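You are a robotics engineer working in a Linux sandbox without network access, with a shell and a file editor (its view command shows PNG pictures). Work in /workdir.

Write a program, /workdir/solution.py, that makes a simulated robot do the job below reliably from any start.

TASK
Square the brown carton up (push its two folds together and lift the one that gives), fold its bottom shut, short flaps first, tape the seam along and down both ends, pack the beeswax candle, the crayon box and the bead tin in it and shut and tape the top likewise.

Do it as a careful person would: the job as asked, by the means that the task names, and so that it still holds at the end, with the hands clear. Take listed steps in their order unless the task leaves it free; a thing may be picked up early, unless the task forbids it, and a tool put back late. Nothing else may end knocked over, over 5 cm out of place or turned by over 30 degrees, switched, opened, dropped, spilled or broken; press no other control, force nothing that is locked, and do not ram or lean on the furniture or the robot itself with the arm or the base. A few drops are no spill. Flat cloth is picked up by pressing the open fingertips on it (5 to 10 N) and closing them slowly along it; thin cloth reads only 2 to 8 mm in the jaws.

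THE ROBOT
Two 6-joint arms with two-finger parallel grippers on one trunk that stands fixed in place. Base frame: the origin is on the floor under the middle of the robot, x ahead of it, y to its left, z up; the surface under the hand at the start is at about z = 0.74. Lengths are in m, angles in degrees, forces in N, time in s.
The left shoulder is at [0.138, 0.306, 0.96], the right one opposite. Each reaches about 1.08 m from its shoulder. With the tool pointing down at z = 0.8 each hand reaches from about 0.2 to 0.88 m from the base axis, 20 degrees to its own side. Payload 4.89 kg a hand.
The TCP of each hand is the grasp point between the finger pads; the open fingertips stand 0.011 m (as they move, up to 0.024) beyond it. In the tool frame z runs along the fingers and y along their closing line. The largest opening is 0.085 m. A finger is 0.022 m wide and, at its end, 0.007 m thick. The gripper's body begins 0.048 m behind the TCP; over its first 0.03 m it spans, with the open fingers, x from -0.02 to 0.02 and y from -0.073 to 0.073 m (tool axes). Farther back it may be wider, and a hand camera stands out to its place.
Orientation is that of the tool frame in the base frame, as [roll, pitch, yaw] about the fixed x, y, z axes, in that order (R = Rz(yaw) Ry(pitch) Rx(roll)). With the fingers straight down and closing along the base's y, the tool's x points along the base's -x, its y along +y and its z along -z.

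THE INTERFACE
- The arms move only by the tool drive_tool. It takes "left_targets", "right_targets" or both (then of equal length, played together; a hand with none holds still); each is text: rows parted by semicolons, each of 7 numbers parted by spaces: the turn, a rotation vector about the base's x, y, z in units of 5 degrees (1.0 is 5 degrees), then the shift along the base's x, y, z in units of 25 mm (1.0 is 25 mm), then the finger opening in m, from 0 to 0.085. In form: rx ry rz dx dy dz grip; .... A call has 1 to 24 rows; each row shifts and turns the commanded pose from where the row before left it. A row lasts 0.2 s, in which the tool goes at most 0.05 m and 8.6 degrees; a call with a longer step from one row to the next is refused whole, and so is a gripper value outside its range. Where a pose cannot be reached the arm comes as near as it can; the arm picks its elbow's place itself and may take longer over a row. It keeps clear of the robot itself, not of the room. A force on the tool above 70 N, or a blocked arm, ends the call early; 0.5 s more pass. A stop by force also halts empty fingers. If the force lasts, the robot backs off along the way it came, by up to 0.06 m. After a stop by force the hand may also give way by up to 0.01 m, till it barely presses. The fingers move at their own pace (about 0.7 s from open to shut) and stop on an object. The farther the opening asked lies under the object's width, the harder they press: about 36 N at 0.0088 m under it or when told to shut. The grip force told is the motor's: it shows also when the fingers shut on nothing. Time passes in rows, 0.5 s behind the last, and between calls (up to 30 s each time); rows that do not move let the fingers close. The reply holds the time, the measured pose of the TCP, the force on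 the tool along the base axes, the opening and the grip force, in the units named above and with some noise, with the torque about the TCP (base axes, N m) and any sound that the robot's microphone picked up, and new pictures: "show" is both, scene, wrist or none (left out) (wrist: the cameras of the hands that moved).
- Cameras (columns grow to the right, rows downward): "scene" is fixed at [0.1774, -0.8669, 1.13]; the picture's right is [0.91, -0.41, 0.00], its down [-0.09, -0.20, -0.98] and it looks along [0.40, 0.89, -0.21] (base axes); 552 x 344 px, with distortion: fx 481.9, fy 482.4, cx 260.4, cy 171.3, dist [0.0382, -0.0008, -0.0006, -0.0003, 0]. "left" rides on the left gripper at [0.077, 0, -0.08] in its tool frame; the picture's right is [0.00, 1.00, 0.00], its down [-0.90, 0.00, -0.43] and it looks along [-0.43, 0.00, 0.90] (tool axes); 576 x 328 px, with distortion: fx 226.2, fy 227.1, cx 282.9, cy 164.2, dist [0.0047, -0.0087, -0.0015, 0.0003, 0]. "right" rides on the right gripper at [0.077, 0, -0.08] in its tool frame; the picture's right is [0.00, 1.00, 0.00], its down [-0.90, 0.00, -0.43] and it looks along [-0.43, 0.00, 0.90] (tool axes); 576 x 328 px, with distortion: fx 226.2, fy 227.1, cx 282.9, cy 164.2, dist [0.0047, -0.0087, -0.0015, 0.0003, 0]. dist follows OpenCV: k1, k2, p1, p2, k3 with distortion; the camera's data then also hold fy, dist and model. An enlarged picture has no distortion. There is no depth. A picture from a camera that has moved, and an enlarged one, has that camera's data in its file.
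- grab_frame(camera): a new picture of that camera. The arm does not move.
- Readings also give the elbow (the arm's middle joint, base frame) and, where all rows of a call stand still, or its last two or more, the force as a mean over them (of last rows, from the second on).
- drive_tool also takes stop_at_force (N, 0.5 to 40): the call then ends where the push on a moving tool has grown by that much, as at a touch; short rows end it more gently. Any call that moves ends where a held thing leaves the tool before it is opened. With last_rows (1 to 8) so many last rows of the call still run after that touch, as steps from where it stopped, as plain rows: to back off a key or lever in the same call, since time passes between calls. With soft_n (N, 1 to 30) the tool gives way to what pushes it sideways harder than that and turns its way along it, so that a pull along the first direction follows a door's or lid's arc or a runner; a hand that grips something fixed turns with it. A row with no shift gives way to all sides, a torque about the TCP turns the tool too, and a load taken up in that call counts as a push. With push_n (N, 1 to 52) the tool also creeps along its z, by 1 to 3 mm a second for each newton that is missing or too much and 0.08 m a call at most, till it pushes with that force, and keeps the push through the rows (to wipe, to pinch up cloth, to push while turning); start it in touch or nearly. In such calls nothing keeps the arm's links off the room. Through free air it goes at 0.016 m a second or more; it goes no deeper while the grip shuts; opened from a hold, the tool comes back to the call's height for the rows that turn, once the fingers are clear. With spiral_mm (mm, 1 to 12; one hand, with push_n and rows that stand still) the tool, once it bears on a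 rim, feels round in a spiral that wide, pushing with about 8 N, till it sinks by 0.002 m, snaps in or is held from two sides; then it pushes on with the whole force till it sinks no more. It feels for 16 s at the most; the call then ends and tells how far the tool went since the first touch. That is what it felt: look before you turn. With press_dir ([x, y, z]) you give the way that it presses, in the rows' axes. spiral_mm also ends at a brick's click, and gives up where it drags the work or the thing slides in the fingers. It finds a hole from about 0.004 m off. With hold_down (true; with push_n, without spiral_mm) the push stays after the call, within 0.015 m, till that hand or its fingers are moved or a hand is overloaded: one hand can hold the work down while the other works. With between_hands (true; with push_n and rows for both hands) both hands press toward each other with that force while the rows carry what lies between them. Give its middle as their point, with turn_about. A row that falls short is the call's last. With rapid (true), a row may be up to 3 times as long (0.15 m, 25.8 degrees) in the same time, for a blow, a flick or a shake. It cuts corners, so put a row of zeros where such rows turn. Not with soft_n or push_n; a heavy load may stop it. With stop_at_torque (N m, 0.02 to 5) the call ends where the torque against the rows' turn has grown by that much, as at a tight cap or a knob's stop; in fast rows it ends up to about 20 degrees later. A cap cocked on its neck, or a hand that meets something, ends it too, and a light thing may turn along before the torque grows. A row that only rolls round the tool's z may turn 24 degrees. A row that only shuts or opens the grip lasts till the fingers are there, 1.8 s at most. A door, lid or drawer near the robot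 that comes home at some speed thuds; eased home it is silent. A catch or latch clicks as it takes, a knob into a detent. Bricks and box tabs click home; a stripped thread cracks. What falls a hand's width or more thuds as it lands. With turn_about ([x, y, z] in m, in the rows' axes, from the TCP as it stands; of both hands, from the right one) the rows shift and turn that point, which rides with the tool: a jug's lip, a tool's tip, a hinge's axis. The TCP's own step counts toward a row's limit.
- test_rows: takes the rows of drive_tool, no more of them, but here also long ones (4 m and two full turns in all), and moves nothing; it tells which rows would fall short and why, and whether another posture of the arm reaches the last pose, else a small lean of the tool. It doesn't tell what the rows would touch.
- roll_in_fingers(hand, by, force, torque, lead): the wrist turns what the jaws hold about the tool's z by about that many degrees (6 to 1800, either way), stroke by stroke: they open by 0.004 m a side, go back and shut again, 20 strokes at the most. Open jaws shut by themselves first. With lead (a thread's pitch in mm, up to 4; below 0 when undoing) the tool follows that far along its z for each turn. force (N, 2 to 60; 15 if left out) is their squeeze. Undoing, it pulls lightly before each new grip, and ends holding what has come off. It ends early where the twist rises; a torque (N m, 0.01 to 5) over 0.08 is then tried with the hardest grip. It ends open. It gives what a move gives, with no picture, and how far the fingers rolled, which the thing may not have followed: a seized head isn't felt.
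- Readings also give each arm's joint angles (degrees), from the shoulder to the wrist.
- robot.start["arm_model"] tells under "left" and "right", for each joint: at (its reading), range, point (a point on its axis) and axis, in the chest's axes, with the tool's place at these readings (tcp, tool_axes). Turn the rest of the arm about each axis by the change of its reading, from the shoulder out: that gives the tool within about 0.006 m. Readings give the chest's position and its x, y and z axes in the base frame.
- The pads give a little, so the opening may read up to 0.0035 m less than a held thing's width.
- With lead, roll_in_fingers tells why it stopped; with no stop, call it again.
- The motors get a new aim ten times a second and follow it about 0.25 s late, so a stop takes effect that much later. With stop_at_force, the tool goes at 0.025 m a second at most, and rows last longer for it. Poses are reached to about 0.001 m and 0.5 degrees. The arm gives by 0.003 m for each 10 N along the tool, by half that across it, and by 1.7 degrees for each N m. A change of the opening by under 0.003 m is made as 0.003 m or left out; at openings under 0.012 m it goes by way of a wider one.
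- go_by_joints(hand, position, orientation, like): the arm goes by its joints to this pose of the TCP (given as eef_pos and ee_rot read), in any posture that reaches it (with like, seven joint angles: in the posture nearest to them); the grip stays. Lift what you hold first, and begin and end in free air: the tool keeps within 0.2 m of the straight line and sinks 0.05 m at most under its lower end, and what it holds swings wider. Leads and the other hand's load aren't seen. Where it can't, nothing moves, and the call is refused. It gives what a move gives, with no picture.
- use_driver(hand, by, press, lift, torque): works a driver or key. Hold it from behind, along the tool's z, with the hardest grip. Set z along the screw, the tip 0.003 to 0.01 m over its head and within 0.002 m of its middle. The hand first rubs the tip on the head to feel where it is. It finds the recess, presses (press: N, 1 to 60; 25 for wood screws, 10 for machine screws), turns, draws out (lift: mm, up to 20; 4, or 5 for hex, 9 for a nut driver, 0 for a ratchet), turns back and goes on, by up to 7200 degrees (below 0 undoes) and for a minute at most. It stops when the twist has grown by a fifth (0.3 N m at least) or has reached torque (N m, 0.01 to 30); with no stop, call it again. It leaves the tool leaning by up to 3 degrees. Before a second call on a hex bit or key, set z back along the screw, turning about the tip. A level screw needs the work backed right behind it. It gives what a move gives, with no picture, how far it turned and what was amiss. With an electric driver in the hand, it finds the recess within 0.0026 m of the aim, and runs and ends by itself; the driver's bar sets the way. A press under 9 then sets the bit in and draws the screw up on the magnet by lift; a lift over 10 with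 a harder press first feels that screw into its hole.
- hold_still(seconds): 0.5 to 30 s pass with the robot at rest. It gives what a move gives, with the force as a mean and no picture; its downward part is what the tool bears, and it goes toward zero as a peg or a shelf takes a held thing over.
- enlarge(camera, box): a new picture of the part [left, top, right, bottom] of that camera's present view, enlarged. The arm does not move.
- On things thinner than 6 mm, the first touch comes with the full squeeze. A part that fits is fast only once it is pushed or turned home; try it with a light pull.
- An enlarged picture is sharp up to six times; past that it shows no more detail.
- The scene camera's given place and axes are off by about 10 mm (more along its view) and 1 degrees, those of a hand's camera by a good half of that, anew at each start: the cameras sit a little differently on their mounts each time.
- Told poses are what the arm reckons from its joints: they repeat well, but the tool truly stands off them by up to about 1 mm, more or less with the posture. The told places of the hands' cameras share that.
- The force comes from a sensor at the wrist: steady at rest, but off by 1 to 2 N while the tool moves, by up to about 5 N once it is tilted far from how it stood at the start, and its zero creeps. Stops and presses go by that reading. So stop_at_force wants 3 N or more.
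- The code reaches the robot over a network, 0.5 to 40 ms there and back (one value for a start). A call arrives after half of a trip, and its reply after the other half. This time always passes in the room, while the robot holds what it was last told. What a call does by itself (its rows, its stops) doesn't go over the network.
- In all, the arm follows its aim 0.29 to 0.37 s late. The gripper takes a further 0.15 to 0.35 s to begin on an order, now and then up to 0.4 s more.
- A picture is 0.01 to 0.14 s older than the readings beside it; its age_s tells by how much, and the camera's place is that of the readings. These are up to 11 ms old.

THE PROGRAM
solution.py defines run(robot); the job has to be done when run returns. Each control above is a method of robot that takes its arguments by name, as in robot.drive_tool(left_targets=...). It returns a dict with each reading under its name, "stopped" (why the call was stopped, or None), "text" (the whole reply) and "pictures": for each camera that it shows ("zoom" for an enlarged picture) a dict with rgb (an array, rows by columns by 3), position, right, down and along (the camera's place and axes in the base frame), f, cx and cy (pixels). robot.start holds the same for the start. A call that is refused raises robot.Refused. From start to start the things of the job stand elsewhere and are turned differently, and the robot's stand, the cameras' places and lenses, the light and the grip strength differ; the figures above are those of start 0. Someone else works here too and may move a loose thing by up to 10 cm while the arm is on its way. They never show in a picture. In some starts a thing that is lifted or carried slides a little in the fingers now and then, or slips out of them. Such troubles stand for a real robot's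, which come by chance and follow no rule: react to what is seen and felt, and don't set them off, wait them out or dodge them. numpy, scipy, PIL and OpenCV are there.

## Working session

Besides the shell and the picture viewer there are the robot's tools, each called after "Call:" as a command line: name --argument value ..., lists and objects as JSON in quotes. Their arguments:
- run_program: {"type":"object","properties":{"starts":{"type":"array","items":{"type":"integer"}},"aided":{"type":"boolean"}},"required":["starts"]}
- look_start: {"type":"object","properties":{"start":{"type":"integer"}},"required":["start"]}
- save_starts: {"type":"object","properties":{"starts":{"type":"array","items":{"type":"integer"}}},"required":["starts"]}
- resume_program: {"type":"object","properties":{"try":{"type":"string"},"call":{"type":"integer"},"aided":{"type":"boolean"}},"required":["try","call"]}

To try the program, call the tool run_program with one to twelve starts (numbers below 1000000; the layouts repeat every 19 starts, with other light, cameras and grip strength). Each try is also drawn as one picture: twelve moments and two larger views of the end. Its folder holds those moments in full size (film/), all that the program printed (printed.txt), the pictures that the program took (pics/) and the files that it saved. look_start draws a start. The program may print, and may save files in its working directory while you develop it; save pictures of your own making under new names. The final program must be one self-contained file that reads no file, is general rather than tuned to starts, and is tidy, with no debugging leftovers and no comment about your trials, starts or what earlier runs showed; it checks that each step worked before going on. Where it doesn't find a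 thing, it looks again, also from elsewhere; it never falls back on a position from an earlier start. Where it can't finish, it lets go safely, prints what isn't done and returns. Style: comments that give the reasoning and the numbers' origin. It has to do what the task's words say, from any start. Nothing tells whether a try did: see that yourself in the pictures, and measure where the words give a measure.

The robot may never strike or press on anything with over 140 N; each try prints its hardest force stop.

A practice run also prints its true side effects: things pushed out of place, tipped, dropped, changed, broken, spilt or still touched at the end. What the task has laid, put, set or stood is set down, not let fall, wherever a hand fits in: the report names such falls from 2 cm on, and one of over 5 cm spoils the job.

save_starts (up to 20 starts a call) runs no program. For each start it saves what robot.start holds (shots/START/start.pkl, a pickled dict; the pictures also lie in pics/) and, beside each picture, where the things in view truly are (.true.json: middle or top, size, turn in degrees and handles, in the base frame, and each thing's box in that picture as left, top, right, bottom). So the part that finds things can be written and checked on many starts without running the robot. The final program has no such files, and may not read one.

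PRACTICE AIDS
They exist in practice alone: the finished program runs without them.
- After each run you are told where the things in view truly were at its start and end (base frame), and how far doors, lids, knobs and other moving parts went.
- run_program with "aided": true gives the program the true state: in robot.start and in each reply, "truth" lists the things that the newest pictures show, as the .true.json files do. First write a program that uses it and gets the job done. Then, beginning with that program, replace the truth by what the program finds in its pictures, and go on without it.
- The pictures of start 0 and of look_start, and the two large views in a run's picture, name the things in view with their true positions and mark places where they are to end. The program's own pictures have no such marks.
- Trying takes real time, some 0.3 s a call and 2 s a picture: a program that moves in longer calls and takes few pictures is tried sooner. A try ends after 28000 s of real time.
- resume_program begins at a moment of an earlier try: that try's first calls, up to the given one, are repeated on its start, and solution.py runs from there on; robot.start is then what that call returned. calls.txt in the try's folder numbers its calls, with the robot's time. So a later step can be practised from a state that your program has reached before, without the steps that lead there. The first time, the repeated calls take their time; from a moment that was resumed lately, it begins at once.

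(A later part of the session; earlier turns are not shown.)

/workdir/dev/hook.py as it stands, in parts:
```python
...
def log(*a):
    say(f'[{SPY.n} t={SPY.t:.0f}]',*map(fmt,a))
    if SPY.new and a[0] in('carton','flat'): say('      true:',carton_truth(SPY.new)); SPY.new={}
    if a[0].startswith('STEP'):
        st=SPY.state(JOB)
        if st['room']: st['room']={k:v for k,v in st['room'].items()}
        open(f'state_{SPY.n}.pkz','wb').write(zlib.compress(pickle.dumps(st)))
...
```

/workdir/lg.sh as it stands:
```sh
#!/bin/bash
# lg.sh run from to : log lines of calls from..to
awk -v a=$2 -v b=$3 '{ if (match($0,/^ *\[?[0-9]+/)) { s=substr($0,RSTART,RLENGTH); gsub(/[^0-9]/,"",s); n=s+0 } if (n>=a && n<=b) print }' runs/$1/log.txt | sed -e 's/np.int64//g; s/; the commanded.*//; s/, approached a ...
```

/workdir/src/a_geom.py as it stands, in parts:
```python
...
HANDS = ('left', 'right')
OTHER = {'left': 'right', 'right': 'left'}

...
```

Call:
run_program --starts '[39,40,41,42,43,44,45,46,47,48,49,51]' --aided true

```text
start 39: the program ran to its end; ended at 641 s after 345 calls; force stops 0; side effects: none; picture: runs/049_start39/film.png
truly, at the start (base frame, m): beeswax candle middle [0.634, 0.462, 0.765], turned -80.0 degrees; brown carton inside top [0.6, 0.228, 0.818], turned -104.0 degrees; crayon box middle [0.721, 0.477, 0.763], turned -80.0 degrees; bead tin middle [0.808, 0.491, 0.763], turned -80.0 degrees; brown carton back wall middle [0.608, 0.072, 0.751], turned to 178.0 degrees (shut 90.0, open 0.0); brown carton back bottom flap middle [0.522, 0.093, 0.751], turned to 0.0 degrees (shut 90.0, open 0.0); brown carton back top flap middle [0.694, 0.051, 0.751], turned to 0.0 degrees (shut 90.0, open 0.0); blue tape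 gun middle [0.645, -0.188, 0.769], turned -8.0 degrees; brown carton front bottom flap middle [0.557, 0.239, 0.742], turned to 0.1 degrees (shut 90.0, open 0.0); brown carton left wall middle [0.651, 0.252, 0.748], turned to 2.0 degrees (shut 90.0, open 0.0); brown carton front top flap middle [0.729, 0.197, 0.742], turned to 0.1 degrees (shut 90.0, open 0.0); brown carton left bottom flap middle [0.569, 0.272, 0.748], turned to 0.0 degrees (shut 90.0, open 0.0); brown carton left top flap middle [0.734, 0.232, 0.748], turned to 0.0 degrees (shut 90.0, open 0.0)
truly, at the end (base frame, m): brown carton middle [0.604, 0.205, 0.792], turned -1.0 degrees; pink t-shirt middle [0.811, -0.407, 0.772], its own corners (two of the hem, then the upper outer ends) [[0.709, -0.434, 0.742], [0.798, -0.449, 0.741], [0.884, -0.479, 0.743], [0.773, -0.314, 0.741]], the middle of its top edge [0.907, -0.373, 0.749], 23% lying open; red project board middle [0.721, 0.476, 0.744], turned -80.0 degrees
truly, parts that move: brown carton back wall turns from 90 (shut) to 0 (open) degrees: 178 at the start, 45 to 178 on the way, 91.1 at the end; brown carton back bottom flap turns from 90 (shut) to 0 (open) degrees: 0 at the start, 0 to 90.1 on the way, 90 at the end; brown carton back top flap turns from 90 (shut) to 0 (open) degrees: 0 at the start, 0 to 90 on the way, 89.8 at the end; brown carton front bottom flap turns from 90 (shut) to 0 (open) degrees: 0.1 at the start, 0.1 to 90.1 on the way, 90 at the end; brown carton left wall turns from 90 (shut) to 0 (open) degrees: 2 at the start, 2 to 135.1 on the way, 88.9 at the end; brown carton front top flap turns from 90 (shut) to 0 (open) degrees: 0.1 at the start, 0.1 to 90.1 on the way, 90.1 at the end; brown carton left bottom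 flap turns from 90 (shut) to 0 (open) degrees: 0 at the start, 0 to 95.9 on the way, 89.7 at the end; brown carton left top flap turns from 90 (shut) to 0 (open) degrees: 0 at the start, 0 to 99.6 on the way, 89.7 at the end
DONE

start 40: the program ran to its end; ended at 617 s after 331 calls; force stops 0; side effects: none; picture: runs/049_start40/film.png
truly, at the start (base frame, m): brown carton middle [0.644, 0.095, 0.742], turned -68.0 degrees; beeswax candle middle [0.725, 0.379, 0.765], turned 108.0 degrees; brown carton inside top [0.603, 0.078, 0.818], turned -68.0 degrees; crayon box middle [0.641, 0.352, 0.763], turned 108.0 degrees; bead tin middle [0.557, 0.324, 0.763], turned 108.0 degrees; brown carton back bottom flap middle [0.619, -0.078, 0.751], turned to 0.0 degrees (shut 90.0, open 0.0); brown carton right bottom flap middle [0.636, -0.109, 0.744], turned to -0.0 degrees (shut 90.0, open 0.0); brown carton back wall middle [0.701, -0.044, 0.751], turned to 178.0 degrees (shut 90.0, open 0.0); brown carton front bottom flap middle [0.562, 0.061, 0.742], turned to 0.0 degrees (shut 90.0, open 0.0); brown carton left bottom flap middle [0.552, 0.095, 0.748], turned to 0.0 degrees (shut 90.0, open 0.0); brown carton left wall middle [0.631, 0.127, 0.748], turned to 2.0 degrees (shut 90.0, open 0.0); brown carton back top flap middle [0.784, -0.01, 0.751], turned to 0.0 degrees (shut 90.0, open 0.0); blue tape gun middle [0.654, -0.254, 0.769], turned 0.0 degrees; brown carton right top flap middle [0.793, -0.044, 0.744], turned to -0.0 degrees (shut 90.0, open 0.0); brown carton front top flap middle [0.727, 0.129, 0.742], turned to 0.0 degrees (shut 90.0, open 0.0); brown carton left top flap middle [0.71, 0.16, 0.748], turned to 0.0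 degrees (shut 90.0, open 0.0)
truly, at the end (base frame, m): brown carton middle [0.642, 0.137, 0.792], turned -10.0 degrees; brown carton front top flap middle [0.635, 0.099, 0.843], turned to 90.0 degrees (shut 90.0, open 0.0); brown carton right top flap middle [0.701, 0.048, 0.839], turned to 89.7 degrees (shut 90.0, open 0.0); brown carton back top flap middle [0.622, 0.023, 0.843], turned to 89.8 degrees (shut 90.0, open 0.0); brown carton right wall middle [0.738, 0.041, 0.792], turned to 89.7 degrees (shut 90.0, open 0.0); brown carton left top flap middle [0.556, 0.074, 0.839], turned to 89.7 degrees (shut 90.0, open 0.0); brown carton right bottom flap middle [0.701, 0.048, 0.745], turned to 89.7 degrees (shut 90.0, open 0.0); brown carton back wall middle [0.615, -0.015, 0.792], turned to 90.3 degrees (shut 90.0, open 0.0); brown carton left wall middle [0.518, 0.081, 0.792], turned to 89.7 degrees (shut 90.0, open 0.0); brown carton back bottom flap middle [0.622, 0.023, 0.742], turned to 90.0 degrees (shut 90.0, open 0.0); blue tape gun middle [0.695, -0.259, 0.769], turned 18.0 degrees; leaflet middle [0.995, 0.095, 0.873], turned -102.0 degrees; red project board middle [0.641, 0.352, 0.744], turned 108.0 degrees; pink t-shirt middle [0.811, -0.457, 0.772], its own corners (two of the hem, then the upper outer ends) [[0.709, -0.484, 0.742], [0.798, -0.499, 0.741], [0.884, -0.529, 0.743], [0.773, -0.364, 0.741]], the middle of its top edge [0.907, -0.423, 0.749], 23% lying open
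truly, parts that move: brown carton back bottom flap turns from 90 (shut) to 0 (open) degrees: 0 at the start, 0 to 90.3 on the way, 90 at the end; brown carton right bottom flap turns from 90 (shut) to 0 (open) degrees: -0 at the start, -0 to 99.7 on the way, 89.7 at the end; brown carton back wall turns from 90 (shut) to 0 (open) degrees: 178 at the start, 45 to 178 on the way, 90.3 at the end; brown carton front bottom flap turns from 90 (shut) to 0 (open) degrees: 0 at the start, 0 to 90.2 on the way, 90 at the end; brown carton left bottom flap turns from 90 (shut) to 0 (open) degrees: 0 at the start, 0 to 96.9 on the way, 89.7 at the end; brown carton left wall turns from 90 (shut) to 0 (open) degrees: 2 at the start, 2 to 135.1 on the way, 89.7 at the end; brown carton back top flap turns from 90 (shut) to 0 (open) degrees: 0 at the start, 0 to 90 on the way, 89.8 at the end; brown carton right top flap turns from 90 (shut) to 0 (open) degrees: -0 at the start, -0 to 95.8 on the way, 89.7 at the end
^^^^^^^^^^^^^^^^^^^^^^^^^^^
  File "solution.py", line 218, in move
    raise Failed(f'the {thing.name} has slipped out of the fingers')
<run_path>.Failed: the tape gun has slipped out of the fingers

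start 41: the program ran to its end; ended at 647 s after 348 calls; force stops 0; side effects: none; picture: runs/049_start41/film.png
truly, at the start (base frame, m): brown carton middle [0.686, 0.165, 0.742], turned -118.0 degrees; beeswax candle middle [0.698, 0.406, 0.765], turned -91.0 degrees; brown carton inside top [0.647, 0.186, 0.818], turned -118.0 degrees; crayon box middle [0.786, 0.404, 0.763], turned -91.0 degrees; bead tin middle [0.873, 0.402, 0.763], turned -91.0 degrees; brown carton back bottom flap middle [0.537, 0.075, 0.751], turned to 0.0 degrees (shut 90.0, open 0.0); brown carton back wall middle [0.615, 0.033, 0.751], turned to 178.0 degrees (shut 90.0, open 0.0); brown carton back top flap middle [0.694, -0.009, 0.751], turned to 0.0 degrees (shut 90.0, open 0.0); brown carton front bottom flap middle [0.608, 0.207, 0.742], turned to 0.0 degrees (shut 90.0, open 0.0); brown carton left bottom flap middle [0.628, 0.236, 0.748], turned to 0.0 degrees (shut 90.0, open 0.0); brown carton left wall middle [0.703, 0.196, 0.748], turned to 2.0 degrees (shut 90.0, open 0.0); brown carton front top flap middle [0.764, 0.123, 0.742], turned to 0.0 degrees (shut 90.0, open 0.0); brown carton left top flap middle [0.778, 0.156, 0.748], turned to 0.0 degrees (shut 90.0, open 0.0); blue tape gun middle [0.642, -0.238, 0.769], turned -13.0 degrees; red project board middle [0.786, 0.404, 0.744], turned -91.0 degrees
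truly, at the end (base frame, m): brown carton middle [0.588, 0.165, 0.792], turned -1.0 degrees; blue tape gun middle [0.645, -0.239, 0.769], turned -14.0 degrees; pink t-shirt middle [0.811, -0.457, 0.772], its own corners (two of the hem, then the upper outer ends) [[0.709, -0.484, 0.742], [0.798, -0.499, 0.741], [0.884, -0.529, 0.743], [0.773, -0.364, 0.741]], the middle of its top edge [0.907, -0.423, 0.749], 23% lying open
truly, parts that move: brown carton back bottom flap turns from 90 (shut) to 0 (open) degrees: 0 at the start, 0 to 90.2 on the way, 90 at the end; brown carton back wall turns from 90 (shut) to 0 (open) degrees: 178 at the start, 45 to 178 on the way, 91 at the end; brown carton back top flap turns from 90 (shut) to 0 (open) degrees: 0 at the start, 0 to 90.1 on the way, 89.9 at the end; brown carton front bottom flap turns from 90 (shut) to 0 (open) degrees: 0 at the start, 0 to 90.1 on the way, 90 at the end; brown carton left bottom flap turns from 90 (shut) to 0 (open) degrees: 0 at the start, 0 to 95.5 on the way, 89.7 at the end; brown carton left wall turns from 90 (shut) to 0 (open) degrees: 2 at the start, 2 to 135.1 on the way, 89 at the end; brown carton front top flap turns from 90 (shut) to 0 (open) degrees: 0 at the start, -0.6 to 90.1 on the way, 90.1 at the end; brown carton left top flap turns from 90 (shut) to 0 (open) degrees: 0 at the start, 0 to 100.1 on the way, 89.7 at the end
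DONE

start 42: the program ran to its end; ended at 944 s after 505 calls; force stops 0; side effects: none; picture: runs/049_start42/film.png
truly, at the start (base frame, m): brown carton middle [0.709, 0.089, 0.742], turned -104.0 degrees; beeswax candle middle [0.56, 0.315, 0.765], turned -50.0 degrees; brown carton inside top [0.666, 0.1, 0.818], turned -104.0 degrees; crayon box middle [0.627, 0.371, 0.763], turned -50.0 degrees; bead tin middle [0.695, 0.428, 0.763], turned -50.0 degrees; red project board middle [0.627, 0.371, 0.744], turned -50.0 degrees; brown carton back bottom flap middle [0.585, -0.034, 0.751], turned to 0.0 degrees (shut 90.0, open 0.0); brown carton back wall middle [0.671, -0.056, 0.751], turned to 178.0 degrees (shut 90.0, open 0.0); brown carton front bottom flap middle [0.623, 0.111, 0.742], turned to 0.0 degrees (shut 90.0, open 0.0); brown carton left bottom flap middle [0.635, 0.144, 0.748], turned to 0.0 degrees (shut 90.0, open 0.0); brown carton left wall middle [0.717, 0.123, 0.748], turned to 2.0 degrees (shut 90.0, open 0.0); brown carton back top flap middle [0.758, -0.079, 0.751], turned to 0.0 degrees (shut 90.0, open 0.0); brown carton front top flap middle [0.795, 0.067, 0.742], turned to 0.0 degrees (shut 90.0, open 0.0); brown carton left top flap middle [0.8, 0.102, 0.748], turned to 0.0 degrees (shut 90.0, open 0.0); blue tape gun middle [0.677, -0.279, 0.769], turned 0.0 degrees
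truly, at the end (base frame, m): brown carton middle [0.635, 0.125, 0.792], turned -2.0 degrees; red project board middle [0.627, 0.371, 0.744], turned -50.0 degrees
truly, parts that move: brown carton back bottom flap turns from 90 (shut) to 0 (open) degrees: 0 at the start, -0.1 to 90.3 on the way, 90 at the end; brown carton back wall turns from 90 (shut) to 0 (open) degrees: 178 at the start, 45 to 178 on the way, 92.3 at the end; brown carton front bottom flap turns from 90 (shut) to 0 (open) degrees: 0 at the start, 0 to 90.3 on the way, 90 at the end; brown carton left bottom flap turns from 90 (shut) to 0 (open) degrees: 0 at the start, 0 to 96.5 on the way, 89.7 at the end; brown carton left wall turns from 90 (shut) to 0 (open) degrees: 2 at the start, 2 to 135.1 on the way, 87.7 at the end; brown carton back top flap turns from 90 (shut) to 0 (open) degrees: 0 at the start, 0 to 90.3 on the way, 89.8 at the end; brown carton front top flap turns from 90 (shut) to 0 (open) degrees: 0 at the start, -0.5 to 90.3 on the way, 90.1 at the end; brown carton left top flap turns from 90 (shut) to 0 (open) degrees: 0 at the start, 0 to 99.3 on the way, 89.8 at the end
DONE

start 43: the program ran to its end; ended at 646 s after 351 calls; force stops 0; side effects: none; picture: runs/049_start43/film.png
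truly, at the start (base frame, m): brown carton middle [0.655, 0.106, 0.742], turned -67.0 degrees; beeswax candle middle [0.698, 0.321, 0.765], turned 14.0 degrees; brown carton inside top [0.614, 0.089, 0.818], turned -67.0 degrees; crayon box middle [0.677, 0.406, 0.763], turned 14.0 degrees; bead tin middle [0.657, 0.492, 0.763], turned 14.0 degrees; brown carton back bottom flap middle [0.632, -0.066, 0.751], turned to 0.0 degrees (shut 90.0, open 0.0); brown carton back wall middle [0.714, -0.031, 0.751], turned to 178.0 degrees (shut 90.0, open 0.0); brown carton front bottom flap middle [0.573, 0.072, 0.742], turned to 0.0 degrees (shut 90.0, open 0.0); red project board middle [0.677, 0.406, 0.744], turned 14.0 degrees; brown carton left bottom flap middle [0.563, 0.105, 0.748], turned to 0.0 degrees (shut 90.0, open 0.0); blue tape gun middle [0.662, -0.264, 0.769], turned 5.0 degrees; brown carton left wall middle [0.641, 0.139, 0.748], turned to 2.0 degrees (shut 90.0, open 0.0); brown carton back top flap middle [0.795, 0.003, 0.751], turned to 0.0 degrees (shut 90.0, open 0.0); brown carton front top flap middle [0.737, 0.141, 0.742], turned to 0.0 degrees (shut 90.0, open 0.0); brown carton left top flap middle [0.719, 0.172, 0.748], turned to 0.0 degrees (shut 90.0, open 0.0)
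truly, at the end (base frame, m): brown carton middle [0.648, 0.11, 0.792], turned -10.0 degrees; red project board middle [0.677, 0.406, 0.744], turned 14.0 degrees
truly, parts that move: brown carton back bottom flap turns from 90 (shut) to 0 (open) degrees: 0 at the start, 0 to 90 on the way, 90 at the end; brown carton back wall turns from 90 (shut) to 0 (open) degrees: 178 at the start, 45 to 178 on the way, 91.7 at the end; brown carton front bottom flap turns from 90 (shut) to 0 (open) degrees: 0 at the start, 0 to 90 on the way, 90 at the end; brown carton left bottom flap turns from 90 (shut) to 0 (open) degrees: 0 at the start, 0 to 96.8 on the way, 89.7 at the end; brown carton left wall turns from 90 (shut) to 0 (open) degrees: 2 at the start, 2 to 135.1 on the way, 88.3 at the end; brown carton back top flap turns from 90 (shut) to 0 (open) degrees: 0 at the start, 0 to 90 on the way, 89.8 at the end; brown carton front top flap turns from 90 (shut) to 0 (open) degrees: 0 at the start, -0.6 to 90 on the way, 90 at the end; brown carton left top flap turns from 90 (shut) to 0 (open) degrees: 0 at the start, 0 to 99.4 on the way, 89.7 at the end
DONE

start 44: the program ran to its end; ended at 626 s after 336 calls; force stops 0; side effects: none; picture: runs/049_start44/film.png
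truly, at the start (base frame, m): brown carton middle [0.537, 0.183, 0.742], turned -69.0 degrees; beeswax candle middle [0.616, 0.494, 0.765], turned 119.0 degrees; brown carton inside top [0.496, 0.166, 0.818], turned -69.0 degrees; crayon box middle [0.539, 0.451, 0.763], turned 119.0 degrees; bead tin middle [0.462, 0.408, 0.763], turned 119.0 degrees; brown carton back bottom flap middle [0.509, 0.011, 0.751], turned to 0.0 degrees (shut 90.0, open 0.0); brown carton right bottom flap middle [0.526, -0.021, 0.744], turned to -0.0 degrees (shut 90.0, open 0.0); brown carton back wall middle [0.592, 0.043, 0.751], turned to 178.0 degrees (shut 90.0, open 0.0); brown carton front bottom flap middle [0.455, 0.15, 0.742], turned to 0.0 degrees (shut 90.0, open 0.0); brown carton right wall middle [0.605, 0.01, 0.744], turned to 2.0 degrees (shut 90.0, open 0.0); brown carton left bottom flap middle [0.445, 0.185, 0.748], turned to 0.0 degrees (shut 90.0, open 0.0); brown carton left wall middle [0.525, 0.215, 0.748], turned to 2.0 degrees (shut 90.0, open 0.0); brown carton back top flap middle [0.675, 0.075, 0.751], turned to 0.0 degrees (shut 90.0, open 0.0); brown carton right top flap middle [0.684, 0.041, 0.744], turned to -0.0 degrees (shut 90.0, open 0.0); red project board middle [0.539, 0.451, 0.744], turned 119.0 degrees; blue tape gun middle [0.516, -0.201, 0.769], turned -10.0 degrees
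truly, at the end (base frame, m): brown carton middle [0.538, 0.226, 0.792], turned 1.0 degrees; pink t-shirt middle [0.711, -0.407, 0.772], its own corners (two of the hem, then the upper outer ends) [[0.609, -0.434, 0.742], [0.698, -0.449, 0.741], [0.784, -0.479, 0.743], [0.673, -0.314, 0.741]], the middle of its top edge [0.807, -0.373, 0.749], 23% lying open; red project board middle [0.539, 0.451, 0.744], turned 119.0 degrees; blue tape gun middle [0.518, -0.203, 0.769], turned -11.0 degrees
truly, parts that move: brown carton back bottom flap turns from 90 (shut) to 0 (open) degrees: 0 at the start, 0 to 90.3 on the way, 90 at the end; brown carton right bottom flap turns from 90 (shut) to 0 (open) degrees: -0 at the start, -0 to 100.8 on the way, 89.7 at the end; brown carton back wall turns from 90 (shut) to 0 (open) degrees: 178 at the start, 45 to 178 on the way, 92.6 at the end; brown carton front bottom flap turns from 90 (shut) to 0 (open) degrees: 0 at the start, 0 to 90.3 on the way, 90 at the end; brown carton right wall turns from 90 (shut) to 0 (open) degrees: 2 at the start, 2 to 135.1 on the way, 87.4 at the end; brown carton left bottom flap turns from 90 (shut) to 0 (open) degrees: 0 at the start, 0 to 96.7 on the way, 89.7 at the end; brown carton left wall turns from 90 (shut) to 0 (open) degrees: 2 at the start, 2 to 135.1 on the way, 87.4 at the end; brown carton back top flap turns from 90 (shut) to 0 (open) degrees: 0 at the start, 0 to 90 on the way, 89.8 at the end
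DONE

start 45: the program ran to its end; ended at 108 s after 94 calls; force stops 0; side effects: none; picture: runs/049_start45/film.png
truly, at the start (base frame, m): brown carton middle [0.632, 0.119, 0.742], turned -79.0 degrees; beeswax candle middle [0.785, 0.408, 0.765], turned 88.0 degrees; brown carton inside top [0.588, 0.111, 0.818], turned -79.0 degrees; crayon box middle [0.697, 0.412, 0.763], turned 88.0 degrees; bead tin middle [0.609, 0.415, 0.763], turned 88.0 degrees; brown carton back bottom flap middle [0.572, -0.044, 0.751], turned to 0.0 degrees (shut 90.0, open 0.0); brown carton back wall middle [0.66, -0.028, 0.751], turned to 178.0 degrees (shut 90.0, open 0.0); brown carton right bottom flap middle [0.583, -0.078, 0.744], turned to -0.0 degrees (shut 90.0, open 0.0); brown carton front bottom flap middle [0.544, 0.103, 0.742], turned to 0.0 degrees (shut 90.0, open 0.0); brown carton left bottom flap middle [0.542, 0.138, 0.748], turned to 0.0 degrees (shut 90.0, open 0.0); brown carton right wall middle [0.666, -0.062, 0.744], turned to 2.0 degrees (shut 90.0, open 0.0); brown carton left wall middle [0.625, 0.154, 0.748], turned to 2.0 degrees (shut 90.0, open 0.0); brown carton back top flap middle [0.747, -0.011, 0.751], turned to 0.0 degrees (shut 90.0, open 0.0); brown carton right top flap middle [0.75, -0.046, 0.744], turned to -0.0 degrees (shut 90.0, open 0.0); brown carton front top flap middle [0.719, 0.136, 0.742], turned to 0.0 degrees (shut 90.0, open 0.0); brown carton left top flap middle [0.709, 0.17, 0.748], turned to 0.0 degrees (shut 90.0, open 0.0)
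truly, at the end (base frame, m): beeswax candle middle [0.785, 0.408, 0.765], turned 88.0 degrees; brown carton inside top [0.588, 0.111, 0.818], turned -79.0 degrees; crayon box middle [0.697, 0.412, 0.763], turned 88.0 degrees; bead tin middle [0.609, 0.415, 0.763], turned 88.0 degrees
truly, parts that move: brown carton back bottom flap turns from 90 (shut) to 0 (open) degrees: 0 at the start, 0 to 0 on the way, 0 at the end; brown carton back wall turns from 90 (shut) to 0 (open) degrees: 178 at the start, 178 to 178 on the way, 178 at the end; brown carton right bottom flap turns from 90 (shut) to 0 (open) degrees: -0 at the start, -0 to -0 on the way, -0 at the end; brown carton front bottom flap turns from 90 (shut) to 0 (open) degrees: 0 at the start, 0 to 0 on the way, 0 at the end; brown carton left bottom flap turns from 90 (shut) to 0 (open) degrees: 0 at the start, 0 to 0 on the way, 0 at the end; brown carton right wall turns from 90 (shut) to 0 (open) degrees: 2 at the start, 2 to 2 on the way, 2 at the end; brown carton left wall turns from 90 (shut) to 0 (open) degrees: 2 at the start, 2 to 2 on the way, 2 at the end; brown carton back top flap turns from 90 (shut) to 0 (open) degrees: 0 at the start, 0 to 0 on the way, 0 at the end
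"solution.py", line 1780, in main
    job.do(*step)
    ~~~~~~^^^^^^^
  File "solution.py", line 1696, in do
    raise Failed('five attempts have failed')
<run_path>.Failed: five attempts have failed

start 46: the program ran to its end; ended at 860 s after 453 calls; force stops 0; side effects: none; picture: runs/049_start46/film.png
truly, at the start (base frame, m): brown carton middle [0.628, -0.371, 0.742], turned -134.0 degrees; beeswax candle middle [0.846, -0.241, 0.765], turned -34.0 degrees; brown carton inside top [0.596, -0.34, 0.818], turned -134.0 degrees; crayon box middle [0.895, -0.168, 0.763], turned -34.0 degrees; bead tin middle [0.944, -0.094, 0.763], turned -34.0 degrees; brown carton back wall middle [0.524, -0.478, 0.751], turned to 178.0 degrees (shut 90.0, open 0.0); brown carton back top flap middle [0.588, -0.54, 0.751], turned to 0.0 degrees (shut 90.0, open 0.0); blue tape gun middle [0.432, -0.628, 0.769], turned -48.0 degrees; brown carton back bottom flap middle [0.46, -0.416, 0.751], turned to 0.0 degrees (shut 90.0, open 0.0); brown carton right bottom flap middle [0.438, -0.444, 0.744], turned to -0.0 degrees (shut 90.0, open 0.0); brown carton front top flap middle [0.692, -0.432, 0.742], turned to 0.0 degrees (shut 90.0, open 0.0); brown carton left top flap middle [0.714, -0.405, 0.748], turned to 0.0 degrees (shut 90.0, open 0.0); brown carton left wall middle [0.653, -0.345, 0.748], turned to 2.0 degrees (shut 90.0, open 0.0); brown carton front bottom flap middle [0.564, -0.309, 0.742], turned to 0.0 degrees (shut 90.0, open 0.0); brown carton left bottom flap middle [0.592, -0.286, 0.748], turned to 0.0 degrees (shut 90.0, open 0.0); leaflet middle [0.852, -0.637, 0.873], turned -129.0 degrees
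truly, at the end (base frame, m): brown carton middle [0.656, -0.256, 0.792], turned 0.0 degrees; blue tape gun middle [0.475, -0.623, 0.769], turned -69.0 degrees; pink t-shirt middle [0.392, -0.897, 0.772], its own corners (two of the hem, then the upper outer ends) [[0.301, -0.844, 0.742], [0.353, -0.917, 0.741], [0.392, -0.999, 0.743], [0.431, -0.804, 0.741]], the middle of its top edge [0.483, -0.941, 0.749], 23% lying open
truly, parts that move: brown carton back wall turns from 90 (shut) to 0 (open) degrees: 178 at the start, 45 to 178 on the way, 91.8 at the end; brown carton back top flap turns from 90 (shut) to 0 (open) degrees: 0 at the start, 0 to 90 on the way, 89.8 at the end; brown carton back bottom flap turns from 90 (shut) to 0 (open) degrees: 0 at the start, 0 to 90.3 on the way, 90 at the end; brown carton right bottom flap turns from 90 (shut) to 0 (open) degrees: -0 at the start, -0 to 95.6 on the way, 89.7 at the end; brown carton front top flap turns from 90 (shut) to 0 (open) degrees: 0 at the start, -2.8 to 90.1 on the way, 90 at the end; brown carton left top flap turns from 90 (shut) to 0 (open) degrees: 0 at the start, 0 to 96.5 on the way, 89.7 at the end; brown carton left wall turns from 90 (shut) to 0 (open) degrees: 2 at the start, 2 to 135.1 on the way, 88.2 at the end; brown carton front bottom flap turns from 90 (shut) to 0 (open) degrees: 0 at the start, -1.6 to 90.3 on the way, 90 at the end
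DONE

start 47: the program ran to its end; ended at 768 s after 409 calls; force stops 0; side effects: none; picture: runs/049_start47/film.png
truly, at the start (base frame, m): brown carton middle [0.719, 0.153, 0.742], turned -91.0 degrees; beeswax candle middle [0.693, 0.521, 0.765], turned -160.0 degrees; brown carton inside top [0.674, 0.153, 0.818], turned -91.0 degrees; crayon box middle [0.723, 0.438, 0.763], turned -160.0 degrees; bead tin middle [0.753, 0.355, 0.763], turned -160.0 degrees; brown carton back bottom flap middle [0.628, 0.004, 0.751], turned to 0.0 degrees (shut 90.0, open 0.0); brown carton right bottom flap middle [0.631, -0.031, 0.744], turned to -0.0 degrees (shut 90.0, open 0.0); brown carton back wall middle [0.717, 0.003, 0.751], turned to 178.0 degrees (shut 90.0, open 0.0); brown carton right wall middle [0.716, -0.032, 0.744], turned to 2.0 degrees (shut 90.0, open 0.0); brown carton front bottom flap middle [0.63, 0.154, 0.742], turned to 0.0 degrees (shut 90.0, open 0.0); brown carton left bottom flap middle [0.634, 0.189, 0.748], turned to 0.0 degrees (shut 90.0, open 0.0); blue tape gun middle [0.725, -0.229, 0.769], turned -1.0 degrees; brown carton right top flap middle [0.801, -0.033, 0.744], turned to -0.0 degrees (shut 90.0, open 0.0); brown carton back top flap middle [0.806, 0.002, 0.751], turned to 0.0 degrees (shut 90.0, open 0.0); red project board middle [0.723, 0.438, 0.744], turned -160.0 degrees; brown carton left wall middle [0.719, 0.188, 0.748], turned to 2.0 degrees (shut 90.0, open 0.0)
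truly, at the end (base frame, m): brown carton middle [0.671, 0.136, 0.792], turned 0.0 degrees; red project board middle [0.723, 0.438, 0.744], turned -160.0 degrees
truly, parts that move: brown carton back bottom flap turns from 90 (shut) to 0 (open) degrees: 0 at the start, -0.3 to 90.3 on the way, 90 at the end; brown carton right bottom flap turns from 90 (shut) to 0 (open) degrees: -0 at the start, -0 to 98.2 on the way, 89.7 at the end; brown carton back wall turns from 90 (shut) to 0 (open) degrees: 178 at the start, 45 to 178 on the way, 92.6 at the end; brown carton right wall turns from 90 (shut) to 0 (open) degrees: 2 at the start, 2 to 135.1 on the way, 87.4 at the end; brown carton front bottom flap turns from 90 (shut) to 0 (open) degrees: 0 at the start, 0 to 90.3 on the way, 90 at the end; brown carton left bottom flap turns from 90 (shut) to 0 (open) degrees: 0 at the start, 0 to 96.9 on the way, 89.7 at the end; brown carton right top flap turns from 90 (shut) to 0 (open) degrees: -0 at the start, -0 to 96.6 on the way, 89.7 at the end; brown carton back top flap turns from 90 (shut) to 0 (open) degrees: 0 at the start, 0 to 90 on the way, 89.8 at the end
DONE

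start 48: the program ran to its end; ended at 329 s after 176 calls; force stops 0; side effects: none; picture: runs/049_start48/film.png
truly, at the start (base frame, m): brown carton middle [0.645, 0.098, 0.742], turned -90.0 degrees; beeswax candle middle [0.805, 0.301, 0.765], turned 63.0 degrees; brown carton inside top [0.6, 0.098, 0.818], turned -90.0 degrees; crayon box middle [0.726, 0.34, 0.763], turned 63.0 degrees; bead tin middle [0.647, 0.38, 0.763], turned 63.0 degrees; brown carton back bottom flap middle [0.557, -0.052, 0.751], turned to 0.0 degrees (shut 90.0, open 0.0); brown carton right bottom flap middle [0.561, -0.087, 0.744], turned to -0.0 degrees (shut 90.0, open 0.0); brown carton back wall middle [0.645, -0.052, 0.751], turned to 178.0 degrees (shut 90.0, open 0.0); red project board middle [0.726, 0.34, 0.744], turned 63.0 degrees; blue tape gun middle [0.693, -0.224, 0.769], turned -4.0 degrees; brown carton back top flap middle [0.734, -0.051, 0.751], turned to 0.0 degrees (shut 90.0, open 0.0); brown carton front bottom flap middle [0.556, 0.098, 0.742], turned to 0.0 degrees (shut 90.0, open 0.0); brown carton left bottom flap middle [0.56, 0.133, 0.748], turned to 0.0 degrees (shut 90.0, open 0.0); brown carton left wall middle [0.645, 0.133, 0.748], turned to 2.0 degrees (shut 90.0, open 0.0); brown carton front top flap middle [0.734, 0.098, 0.742], turned to 0.0 degrees (shut 90.0, open 0.0); brown carton left top flap middle [0.73, 0.134, 0.748], turned to 0.0 degrees (shut 90.0, open 0.0)
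truly, at the end (base frame, m): brown carton middle [0.621, 0.144, 0.866], turned -179.0 degrees; beeswax candle middle [0.805, 0.301, 0.765], turned 63.0 degrees; brown carton inside top [0.622, 0.067, 0.911], turned -179.0 degrees; crayon box middle [0.726, 0.34, 0.763], turned 63.0 degrees; bead tin middle [0.647, 0.38, 0.763], turned 63.0 degrees; brown carton back bottom flap middle [0.622, 0.02, 0.941], turned to 51.8 degrees (shut 90.0, open 0.0); blue tape gun middle [0.703, -0.25, 0.769], turned 11.0 degrees; brown carton back wall middle [0.622, -0.01, 0.866], turned to 90.1 degrees (shut 90.0, open 0.0); brown carton left bottom flap middle [0.695, 0.068, 0.915], turned to 87.1 degrees (shut 90.0, open 0.0); brown carton right bottom flap middle [0.548, 0.066, 0.915], turned to 87.1 degrees (shut 90.0, open 0.0); brown carton back top flap middle [0.622, -0.009, 0.778], turned to 1.0 degrees (shut 90.0, open 0.0); brown carton left wall middle [0.733, 0.068, 0.866], turned to 89.9 degrees (shut 90.0, open 0.0); brown carton front bottom flap middle [0.621, 0.114, 0.941], turned to 51.8 degrees (shut 90.0, open 0.0); brown carton right wall middle [0.51, 0.065, 0.866], turned to 89.9 degrees (shut 90.0, open 0.0); pink t-shirt middle [0.861, -0.457, 0.772], its own corners (two of the hem, then the upper outer ends) [[0.759, -0.484, 0.742], [0.848, -0.499, 0.741], [0.934, -0.529, 0.743], [0.823, -0.364, 0.741]], the middle of its top edge [0.957, -0.423, 0.749], 23% lying open; brown carton left top flap middle [0.733, 0.068, 0.782], turned to 0.0 degrees (shut 90.0, open 0.0)
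truly, parts that move: brown carton back bottom flap turns from 90 (shut) to 0 (open) degrees: 0 at the start, -0.1 to 90.3 on the way, 51.8 at the end; brown carton right bottom flap turns from 90 (shut) to 0 (open) degrees: -0 at the start, -0 to 97.8 on the way, 87.1 at the end; brown carton back wall turns from 90 (shut) to 0 (open) degrees: 178 at the start, 45 to 178 on the way, 90.1 at the end; brown carton back top flap turns from 90 (shut) to 0 (open) degrees: 0 at the start, 0 to 4.3 on the way, 1 at the end; brown carton front bottom flap turns from 90 (shut) to 0 (open) degrees: 0 at the start, 0 to 90.3 on the way, 51.8 at the end; brown carton left bottom flap turns from 90 (shut) to 0 (open) degrees: 0 at the start, 0 to 96.5 on the way, 87.1 at the end; brown carton left wall turns from 90 (shut) to 0 (open) degrees: 2 at the start, 2 to 135.1 on the way, 89.9 at the end; brown carton front top flap turns from 90 (shut) to 0 (open) degrees: 0 at the start, 0 to 2.7 on the way, 0.7 at the end
^^^^^^^^^^^^^^^^^^^^^^^^^^^
  File "solution.py", line 218, in move
    raise Failed(f'the {thing.name} has slipped out of the fingers')
<run_path>.Failed: the tape gun has slipped out of the fingers

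start 49: the program ran to its end; ended at 816 s after 436 calls; force stops 0; side effects: none; picture: runs/049_start49/film.png
truly, at the start (base frame, m): brown carton middle [0.67, 0.192, 0.742], turned -86.0 degrees; beeswax candle middle [0.58, 0.535, 0.765], turned -142.0 degrees; brown carton inside top [0.626, 0.188, 0.818], turned -86.0 degrees; crayon box middle [0.635, 0.466, 0.763], turned -142.0 degrees; bead tin middle [0.689, 0.397, 0.763], turned -142.0 degrees; brown carton back bottom flap middle [0.592, 0.036, 0.751], turned to 0.0 degrees (shut 90.0, open 0.0); brown carton right bottom flap middle [0.599, 0.001, 0.744], turned to -0.0 degrees (shut 90.0, open 0.0); brown carton back wall middle [0.681, 0.042, 0.751], turned to 178.0 degrees (shut 90.0, open 0.0); brown carton right wall middle [0.684, 0.007, 0.744], turned to 2.0 degrees (shut 90.0, open 0.0); red project board middle [0.635, 0.466, 0.744], turned -142.0 degrees; brown carton front bottom flap middle [0.581, 0.185, 0.742], turned to 0.0 degrees (shut 90.0, open 0.0); blue tape gun middle [0.613, -0.218, 0.769], turned -2.0 degrees; brown carton back top flap middle [0.77, 0.049, 0.751], turned to -0.1 degrees (shut 90.0, open 0.0); brown carton right top flap middle [0.768, 0.013, 0.744], turned to -0.0 degrees (shut 90.0, open 0.0); brown carton left bottom flap middle [0.583, 0.22, 0.748], turned to 0.0 degrees (shut 90.0, open 0.0); brown carton left wall middle [0.667, 0.227, 0.748], turned to 2.0 degrees (shut 90.0, open 0.0)
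truly, at the end (base frame, m): brown carton middle [0.577, 0.188, 0.792], turned -2.0 degrees; red project board middle [0.635, 0.466, 0.744], turned -142.0 degrees; blue tape gun middle [0.611, -0.22, 0.769], turned -3.0 degrees; pink t-shirt middle [0.811, -0.407, 0.772], its own corners (two of the hem, then the upper outer ends) [[0.709, -0.434, 0.742], [0.798, -0.449, 0.741], [0.884, -0.479, 0.743], [0.773, -0.314, 0.741]], the middle of its top edge [0.907, -0.373, 0.749], 23% lying open
truly, parts that move: brown carton back bottom flap turns from 90 (shut) to 0 (open) degrees: 0 at the start, -0.9 to 90.2 on the way, 90 at the end; brown carton right bottom flap turns from 90 (shut) to 0 (open) degrees: -0 at the start, -0 to 99.5 on the way, 89.7 at the end; brown carton back wall turns from 90 (shut) to 0 (open) degrees: 178 at the start, 45 to 178 on the way, 92.6 at the end; brown carton right wall turns from 90 (shut) to 0 (open) degrees: 2 at the start, 2 to 135.1 on the way, 87.4 at the end; brown carton front bottom flap turns from 90 (shut) to 0 (open) degrees: 0 at the start, 0 to 90.2 on the way, 90 at the end; brown carton back top flap turns from 90 (shut) to 0 (open) degrees: -0.1 at the start, -0.2 to 90.3 on the way, 89.9 at the end; brown carton right top flap turns from 90 (shut) to 0 (open) degrees: -0 at the start, -0 to 97 on the way, 89.7 at the end; brown carton left bottom flap turns from 90 (shut) to 0 (open) degrees: 0 at the start, 0 to 97.2 on the way, 89.7 at the end
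DONE

start 51: the program ran to its end; ended at 745 s after 395 calls; force stops 0; side effects: none; picture: runs/049_start51/film.png
truly, at the start (base frame, m): brown carton middle [0.79, -0.088, 0.742], turned -124.0 degrees; beeswax candle middle [1.005, 0.036, 0.765], turned -9.0 degrees; brown carton inside top [0.753, -0.064, 0.818], turned -124.0 degrees; crayon box middle [1.018, 0.123, 0.763], turned -9.0 degrees; bead tin middle [1.031, 0.21, 0.763], turned -9.0 degrees; blue tape gun middle [0.545, -0.357, 0.769], turned -46.0 degrees; brown carton right bottom flap middle [0.617, -0.196, 0.744], turned to -0.0 degrees (shut 90.0, open 0.0); brown carton back bottom flap middle [0.633, -0.164, 0.751], turned to 0.0 degrees (shut 90.0, open 0.0); brown carton right wall middle [0.688, -0.243, 0.744], turned to 2.0 degrees (shut 90.0, open 0.0); brown carton back wall middle [0.707, -0.213, 0.751], turned to 178.0 degrees (shut 90.0, open 0.0); brown carton back top flap middle [0.781, -0.262, 0.751], turned to 0.0 degrees (shut 90.0, open 0.0); brown carton front bottom flap middle [0.716, -0.039, 0.742], turned to 0.0 degrees (shut 90.0, open 0.0); brown carton left bottom flap middle [0.739, -0.012, 0.748], turned to 0.0 degrees (shut 90.0, open 0.0); brown carton left wall middle [0.809, -0.059, 0.748], turned to 2.0 degrees (shut 90.0, open 0.0); brown carton front top flap middle [0.864, -0.138, 0.742], turned to 0.0 degrees (shut 90.0, open 0.0); red project board middle [1.018, 0.123, 0.744], turned -9.0 degrees
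truly, at the end (base frame, m): brown carton middle [0.749, -0.029, 0.792], turned -3.0 degrees; pink t-shirt middle [0.533, -0.614, 0.772], its own corners (two of the hem, then the upper outer ends) [[0.442, -0.561, 0.742], [0.495, -0.634, 0.741], [0.533, -0.716, 0.743], [0.572, -0.521, 0.741]], the middle of its top edge [0.625, -0.658, 0.749], 23% lying open; blue tape gun middle [0.544, -0.358, 0.769], turned -47.0 degrees
truly, parts that move: brown carton right bottom flap turns from 90 (shut) to 0 (open) degrees: -0 at the start, -0 to 98.7 on the way, 89.7 at the end; brown carton back bottom flap turns from 90 (shut) to 0 (open) degrees: 0 at the start, 0 to 90.2 on the way, 90 at the end; brown carton right wall turns from 90 (shut) to 0 (open) degrees: 2 at the start, 2 to 135.1 on the way, 88.9 at the end; brown carton back wall turns from 90 (shut) to 0 (open) degrees: 178 at the start, 45 to 178 on the way, 91.1 at the end; brown carton back top flap turns from 90 (shut) to 0 (open) degrees: 0 at the start, 0 to 90 on the way, 89.8 at the end; brown carton front bottom flap turns from 90 (shut) to 0 (open) degrees: 0 at the start, 0 to 90 on the way, 90 at the end; brown carton left bottom flap turns from 90 (shut) to 0 (open) degrees: 0 at the start, 0 to 95.5 on the way, 89.7 at the end; brown carton left wall turns from 90 (shut) to 0 (open) degrees: 2 at the start, 2 to 135.1 on the way, 88.9 at the end
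DONE
```

```bash
cd /workdir; cat > sm.sh <<'E'
#!/bin/bash
# sm.sh run : mishaps and checks of all starts of a run
for d in runs/$1_start*; do echo "== $d"; grep -E 'MISHAP|thud|\] tape \[|\] slid|DONE|bring near|blocked|out of reach|Error' $d/log.txt | sed -e 's/; the commanded.*//; s/, approached.*//; s/0\.\([0-9]\)/.\1/g; s/, / /g' | cut -c1-${2:-130}; done
E
chmod +x sm.sh; ./sm.sh 049
```

```text
== runs/049_start39
[112 t=216] slid .0024
[148 t=280] tape [.76 .83 .9 .92 .93 .87 .75 .77 .79 1.26 1.27 .92 .96 1.01 1.23 1.15 1.19]
[307 t=571] slid .0001
[342 t=633] tape [.68 .74 .8 .88 .92 .91 .84 .77 .7 1.33 1.39 .96 .95 .9 1.26 1.13 1.09]
[345 t=642] DONE
== runs/049_start40
[121 t=237] slid .0016
[156 t=299] tape [.93 .86 .85 .89 .94 .99 1.0 .95 .82 1.33 1.34 .91 .85 .86 1.29 1.22 1.21]
[314 t=587] slid .0022
    329 heard: thud
[330 t=616] MISHAP tape the top the tape gun has slipped out of the fingers
== runs/049_start41
[106 t=209] slid .003
[141 t=271] tape [.71 .61 .72 .78 .85 .94 1.07 1.14 1.23 1.26 1.21 .9 .89 .93 1.26 1.24 1.22]
[223 t=416] MISHAP pack the bead tin the fingers have missed the bead tin
[311 t=579] slid .0003
[345 t=639] tape [.77 .62 .61 .76 .81 .89 1.03 1.14 1.23 1.29 1.26 .79 .83 .73 1.25 1.22 1.17]
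[348 t=647] DONE
== runs/049_start42
[114 t=217] slid .0026
[148 t=279] tape [.71 .95 1.91 .86 1.18 1.29 1.46 .95 .98 1.54 .35 .03 .06 .08 .01 .01 .01]
[192 t=369] slid .0008
[223 t=424] tape [.79 .85 .94 .98 1.0 .93 .76 .83 .78 1.3 1.35 .88 .89 .86 1.3 1.25 1.25]
[387 t=726] slid .0021
[421 t=785] tape [.32 .92 2.15 1.67 1.25 1.26 1.46 .9 .96 .83 .35 .09 .11 .09 .05 .04 .02]
[467 t=876] slid .0037
[502 t=936] tape [.72 .6 .73 .86 .92 .93 .88 1.07 1.2 1.26 1.29 .7 .74 .75 1.43 1.31 1.26]
[505 t=944] DONE
== runs/049_start43
[120 t=227] slid .0085
[157 t=290] tape [.68 .58 .6 .9 .96 1.05 1.09 1.15 1.25 1.28 1.24 1.05 1.0 .98 1.25 1.21 1.16]
[314 t=577] slid .0038
[348 t=638] tape [.62 .53 .52 .95 1.0 1.08 1.13 1.2 1.24 1.33 1.31 1.04 1.04 .93 1.26 1.22 1.16]
[351 t=646] DONE
== runs/049_start44
[108 t=209] slid .0006
[143 t=271] tape [.9 .98 1.05 1.06 1.06 .99 .82 .83 .78 .66 1.31 .55 .91 .91 1.19 1.12 1.17]
[300 t=558] slid .0004
[333 t=618] tape [.91 .97 1.04 1.08 1.08 .98 .83 1.03 1.17 1.3 1.33 .62 .88 .83 1.37 1.34 1.29]
[336 t=626] DONE
== runs/049_start45
[20 t=38] MISHAP square the carton the flat carton is not where it was seen
[36 t=53] MISHAP square the carton the flat carton is not where it was seen
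[52 t=68] MISHAP square the carton the flat carton is not where it was seen
[68 t=83] MISHAP square the carton the flat carton is not where it was seen
[84 t=98] MISHAP square the carton the flat carton is not where it was seen
== runs/049_start46
[144 t=264] slid -.0094
[175 t=322] tape [1.01 .92 .88 .68 .02 .03 .55 .95 .23 .16 .29 1.14 1.18 1.21 .41 .31 .34]
[217 t=410] slid -.0072
[248 t=468] tape [1.0 .92 .89 .87 .87 .92 .92 .92 .63 1.41 1.49 1.32 1.16 1.21 1.3 1.41 1.33]
[321 t=607] bring near bead tin right 20 [.8412 -.0312 -6.294] 4.7072
[417 t=790] slid -.0077
[450 t=852] tape [1.01 .89 .75 .52 .45 .43 .57 .44 .49 1.33 1.45 .78 1.09 1.1 1.43 1.38 1.36]
[453 t=860] DONE
== runs/049_start47
[106 t=205] slid -.0007
[140 t=265] tape [.43 .66 1.89 .62 .63 .74 .98 .6 .59 .47 .26 .07 .03 .03 .02 .0 .0]
[184 t=354] slid -.0019
[220 t=418] tape [.59 .66 .75 .84 .91 .91 .87 .89 .78 1.23 1.3 .64 .96 1.0 1.19 1.15 1.13]
[372 t=698] slid -.0009
[406 t=760] tape [.56 .63 .74 .85 .91 .93 .88 .91 .81 1.2 1.26 .68 1.0 .94 1.25 1.17 1.05]
[409 t=768] DONE
== runs/049_start48
[127 t=240] slid -.0108
[164 t=306] tape [.51 .89 1.65 .86 1.28 1.33 1.38 .96 .91 .69 .34 .01 .07 .01 .01 .01 .0]
    174 heard: thud
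[175 t=327] MISHAP tape the bottom the tape gun has slipped out of the fingers
== runs/049_start49
[115 t=223] slid -.0002
[150 t=286] tape [.81 .84 .91 .94 .93 .89 .77 .81 .74 1.23 1.27 .67 .96 .94 1.26 1.22 1.26]
[318 t=592] slid -.0057
[351 t=651] tape [.45 .87 1.9 1.88 .92 1.07 1.25 .79 1.69 .49 .25 .04 .09 .07 .02 .02 .04]
[399 t=746] slid -.0016
[433 t=808] tape [.76 .78 .83 .89 .93 .93 .99 1.11 1.2 1.28 1.25 .71 .98 .94 1.36 1.32 1.22]
[436 t=816] DONE
== runs/049_start51
[120 t=233] slid -.0048
[153 t=294] tape [1.01 1.01 .89 .7 .75 .8 .73 .81 .81 1.11 1.27 1.1 1.23 1.26 1.29 1.24 1.2]
[184 t=353] bring near beeswax candle left 40 [.8871 .0535 -83.1623] 1.9454
[222 t=416] bring near crayon box left 30 [.8473 .0934 -103.1294] 3.3735
[261 t=490] bring near bead tin left 30 [.7869 .0534 -103.1738] 3.3735
[357 t=674] slid -.0019
[392 t=736] tape [.93 .67 .57 .48 .48 .63 .8 .83 .78 1.14 1.27 .97 1.0 1.07 1.32 1.27 1.21]
[395 t=745] DONE
```

```bash
cd /workdir && ./lg.sh 049_start47 66 135 150 | grep -v 'true:' | sed -e "s/'right': //g; s/'left': /L/g" | grep -v 'measure\|recogn'
```

```text
[70 t=132] gripped tape gun 0.022
[75 t=139] carton bottom folded [0.6701, 0.0587, -1.3019, 0.2997, 45.5189, 46.0647, 87.0029, 87.0107] 0.9342
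[75 t=139] STEP gun
[79 t=147] bear 13 {L16} {L0.1}
[79 t=147] variants 90 40 25 -90
       gun c=[ 0.2 -0.5 -6.2] handle=[-92.8 -17.2   2.4] roller_z=-19.1 [0.855, 0.059, 1.003] 88.0 96
[82 t=154]  |l p=0.5802,0.0606,0.9369 e=0.3,-0.2,6.5 a=0.6 F=2.3,0.6,13.3 w=71.3 |r p=0.8378,0.0533,1.0552 e=-0.8,-1.6,0.7 a=0.1 F=0.7,-0.6,-3.2 w=22.
[84 t=157] bear 5.7 {5.7} {-0.8938}
[86 t=160] bear 5.7 {4.8062} {0.7036}
    87 heard: rip
[88 t=162] bear 5.7 {5.5098} {0.4991}
    89 heard: rip
[91 t=171] bear 6 {-2} {6.8}
[92 t=173] bear 6 {4.8} {3.8}
[93 t=174] bear 6 {8.6} {-0.6}
[95 t=178] bear 6 {6} {-0.5}
    96 stopped in row 4 (left hand): the held thing left the tool
    100 heard: snap, rip
[102 t=196] bear 13 {L13} {L2.1}
[103 t=197] bear 13 {L15.1} {L-0.6}
[104 t=199] bear 6 {6} {-0.9}
[106 t=205] bear 6 {6} {0.1}
[106 t=205] slid -0.0007
[109 t=212] bear 6 {6} {0.899}
[111 t=215] bear 6 {6.899} {0.3924}
[113 t=217] bear 6 {7.2914} {1.2876}
[114 t=219] bear 6 {8.579} {-0.103}
[116 t=221] bear 6 {8.476} {-0.2007}
       gun c=[ 0.1 -0.6 -6.8] handle=[-93.2 -17.3   2.1] roller_z=-20.1 [0.442, 0.07, 0.968] 5.0 93
[117 t=221]  |l p=0.7315,0.0988,0.9423 e=0.4,-0.5,5.9 a=0.8 F=0.5,-0.4,12.9 w=0.0 |r p=0.3877,0.0643,0.9763 e=-1.4,-0.8,1.6 a=1.7 F=-4.7,1.0,-2.7 w=22
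    122 stopped in row 10 (right hand): the force on the tool changed by as much as was asked
[123 t=237] lowered True [0.0014, -0.0004, 0.0032]
[129 t=245] carton bottom folded [0.6702, 0.0524, -0.4133, 2.1201, 52.8002, 53.3985, 86.9986, 86.8439] 0.9399
[129 t=245] carton bottom shut [0.6704, 0.0525, -0.3337, 2.3308, 89.8777, 90.0223, 90.006, 89.9913] 0.7968
```

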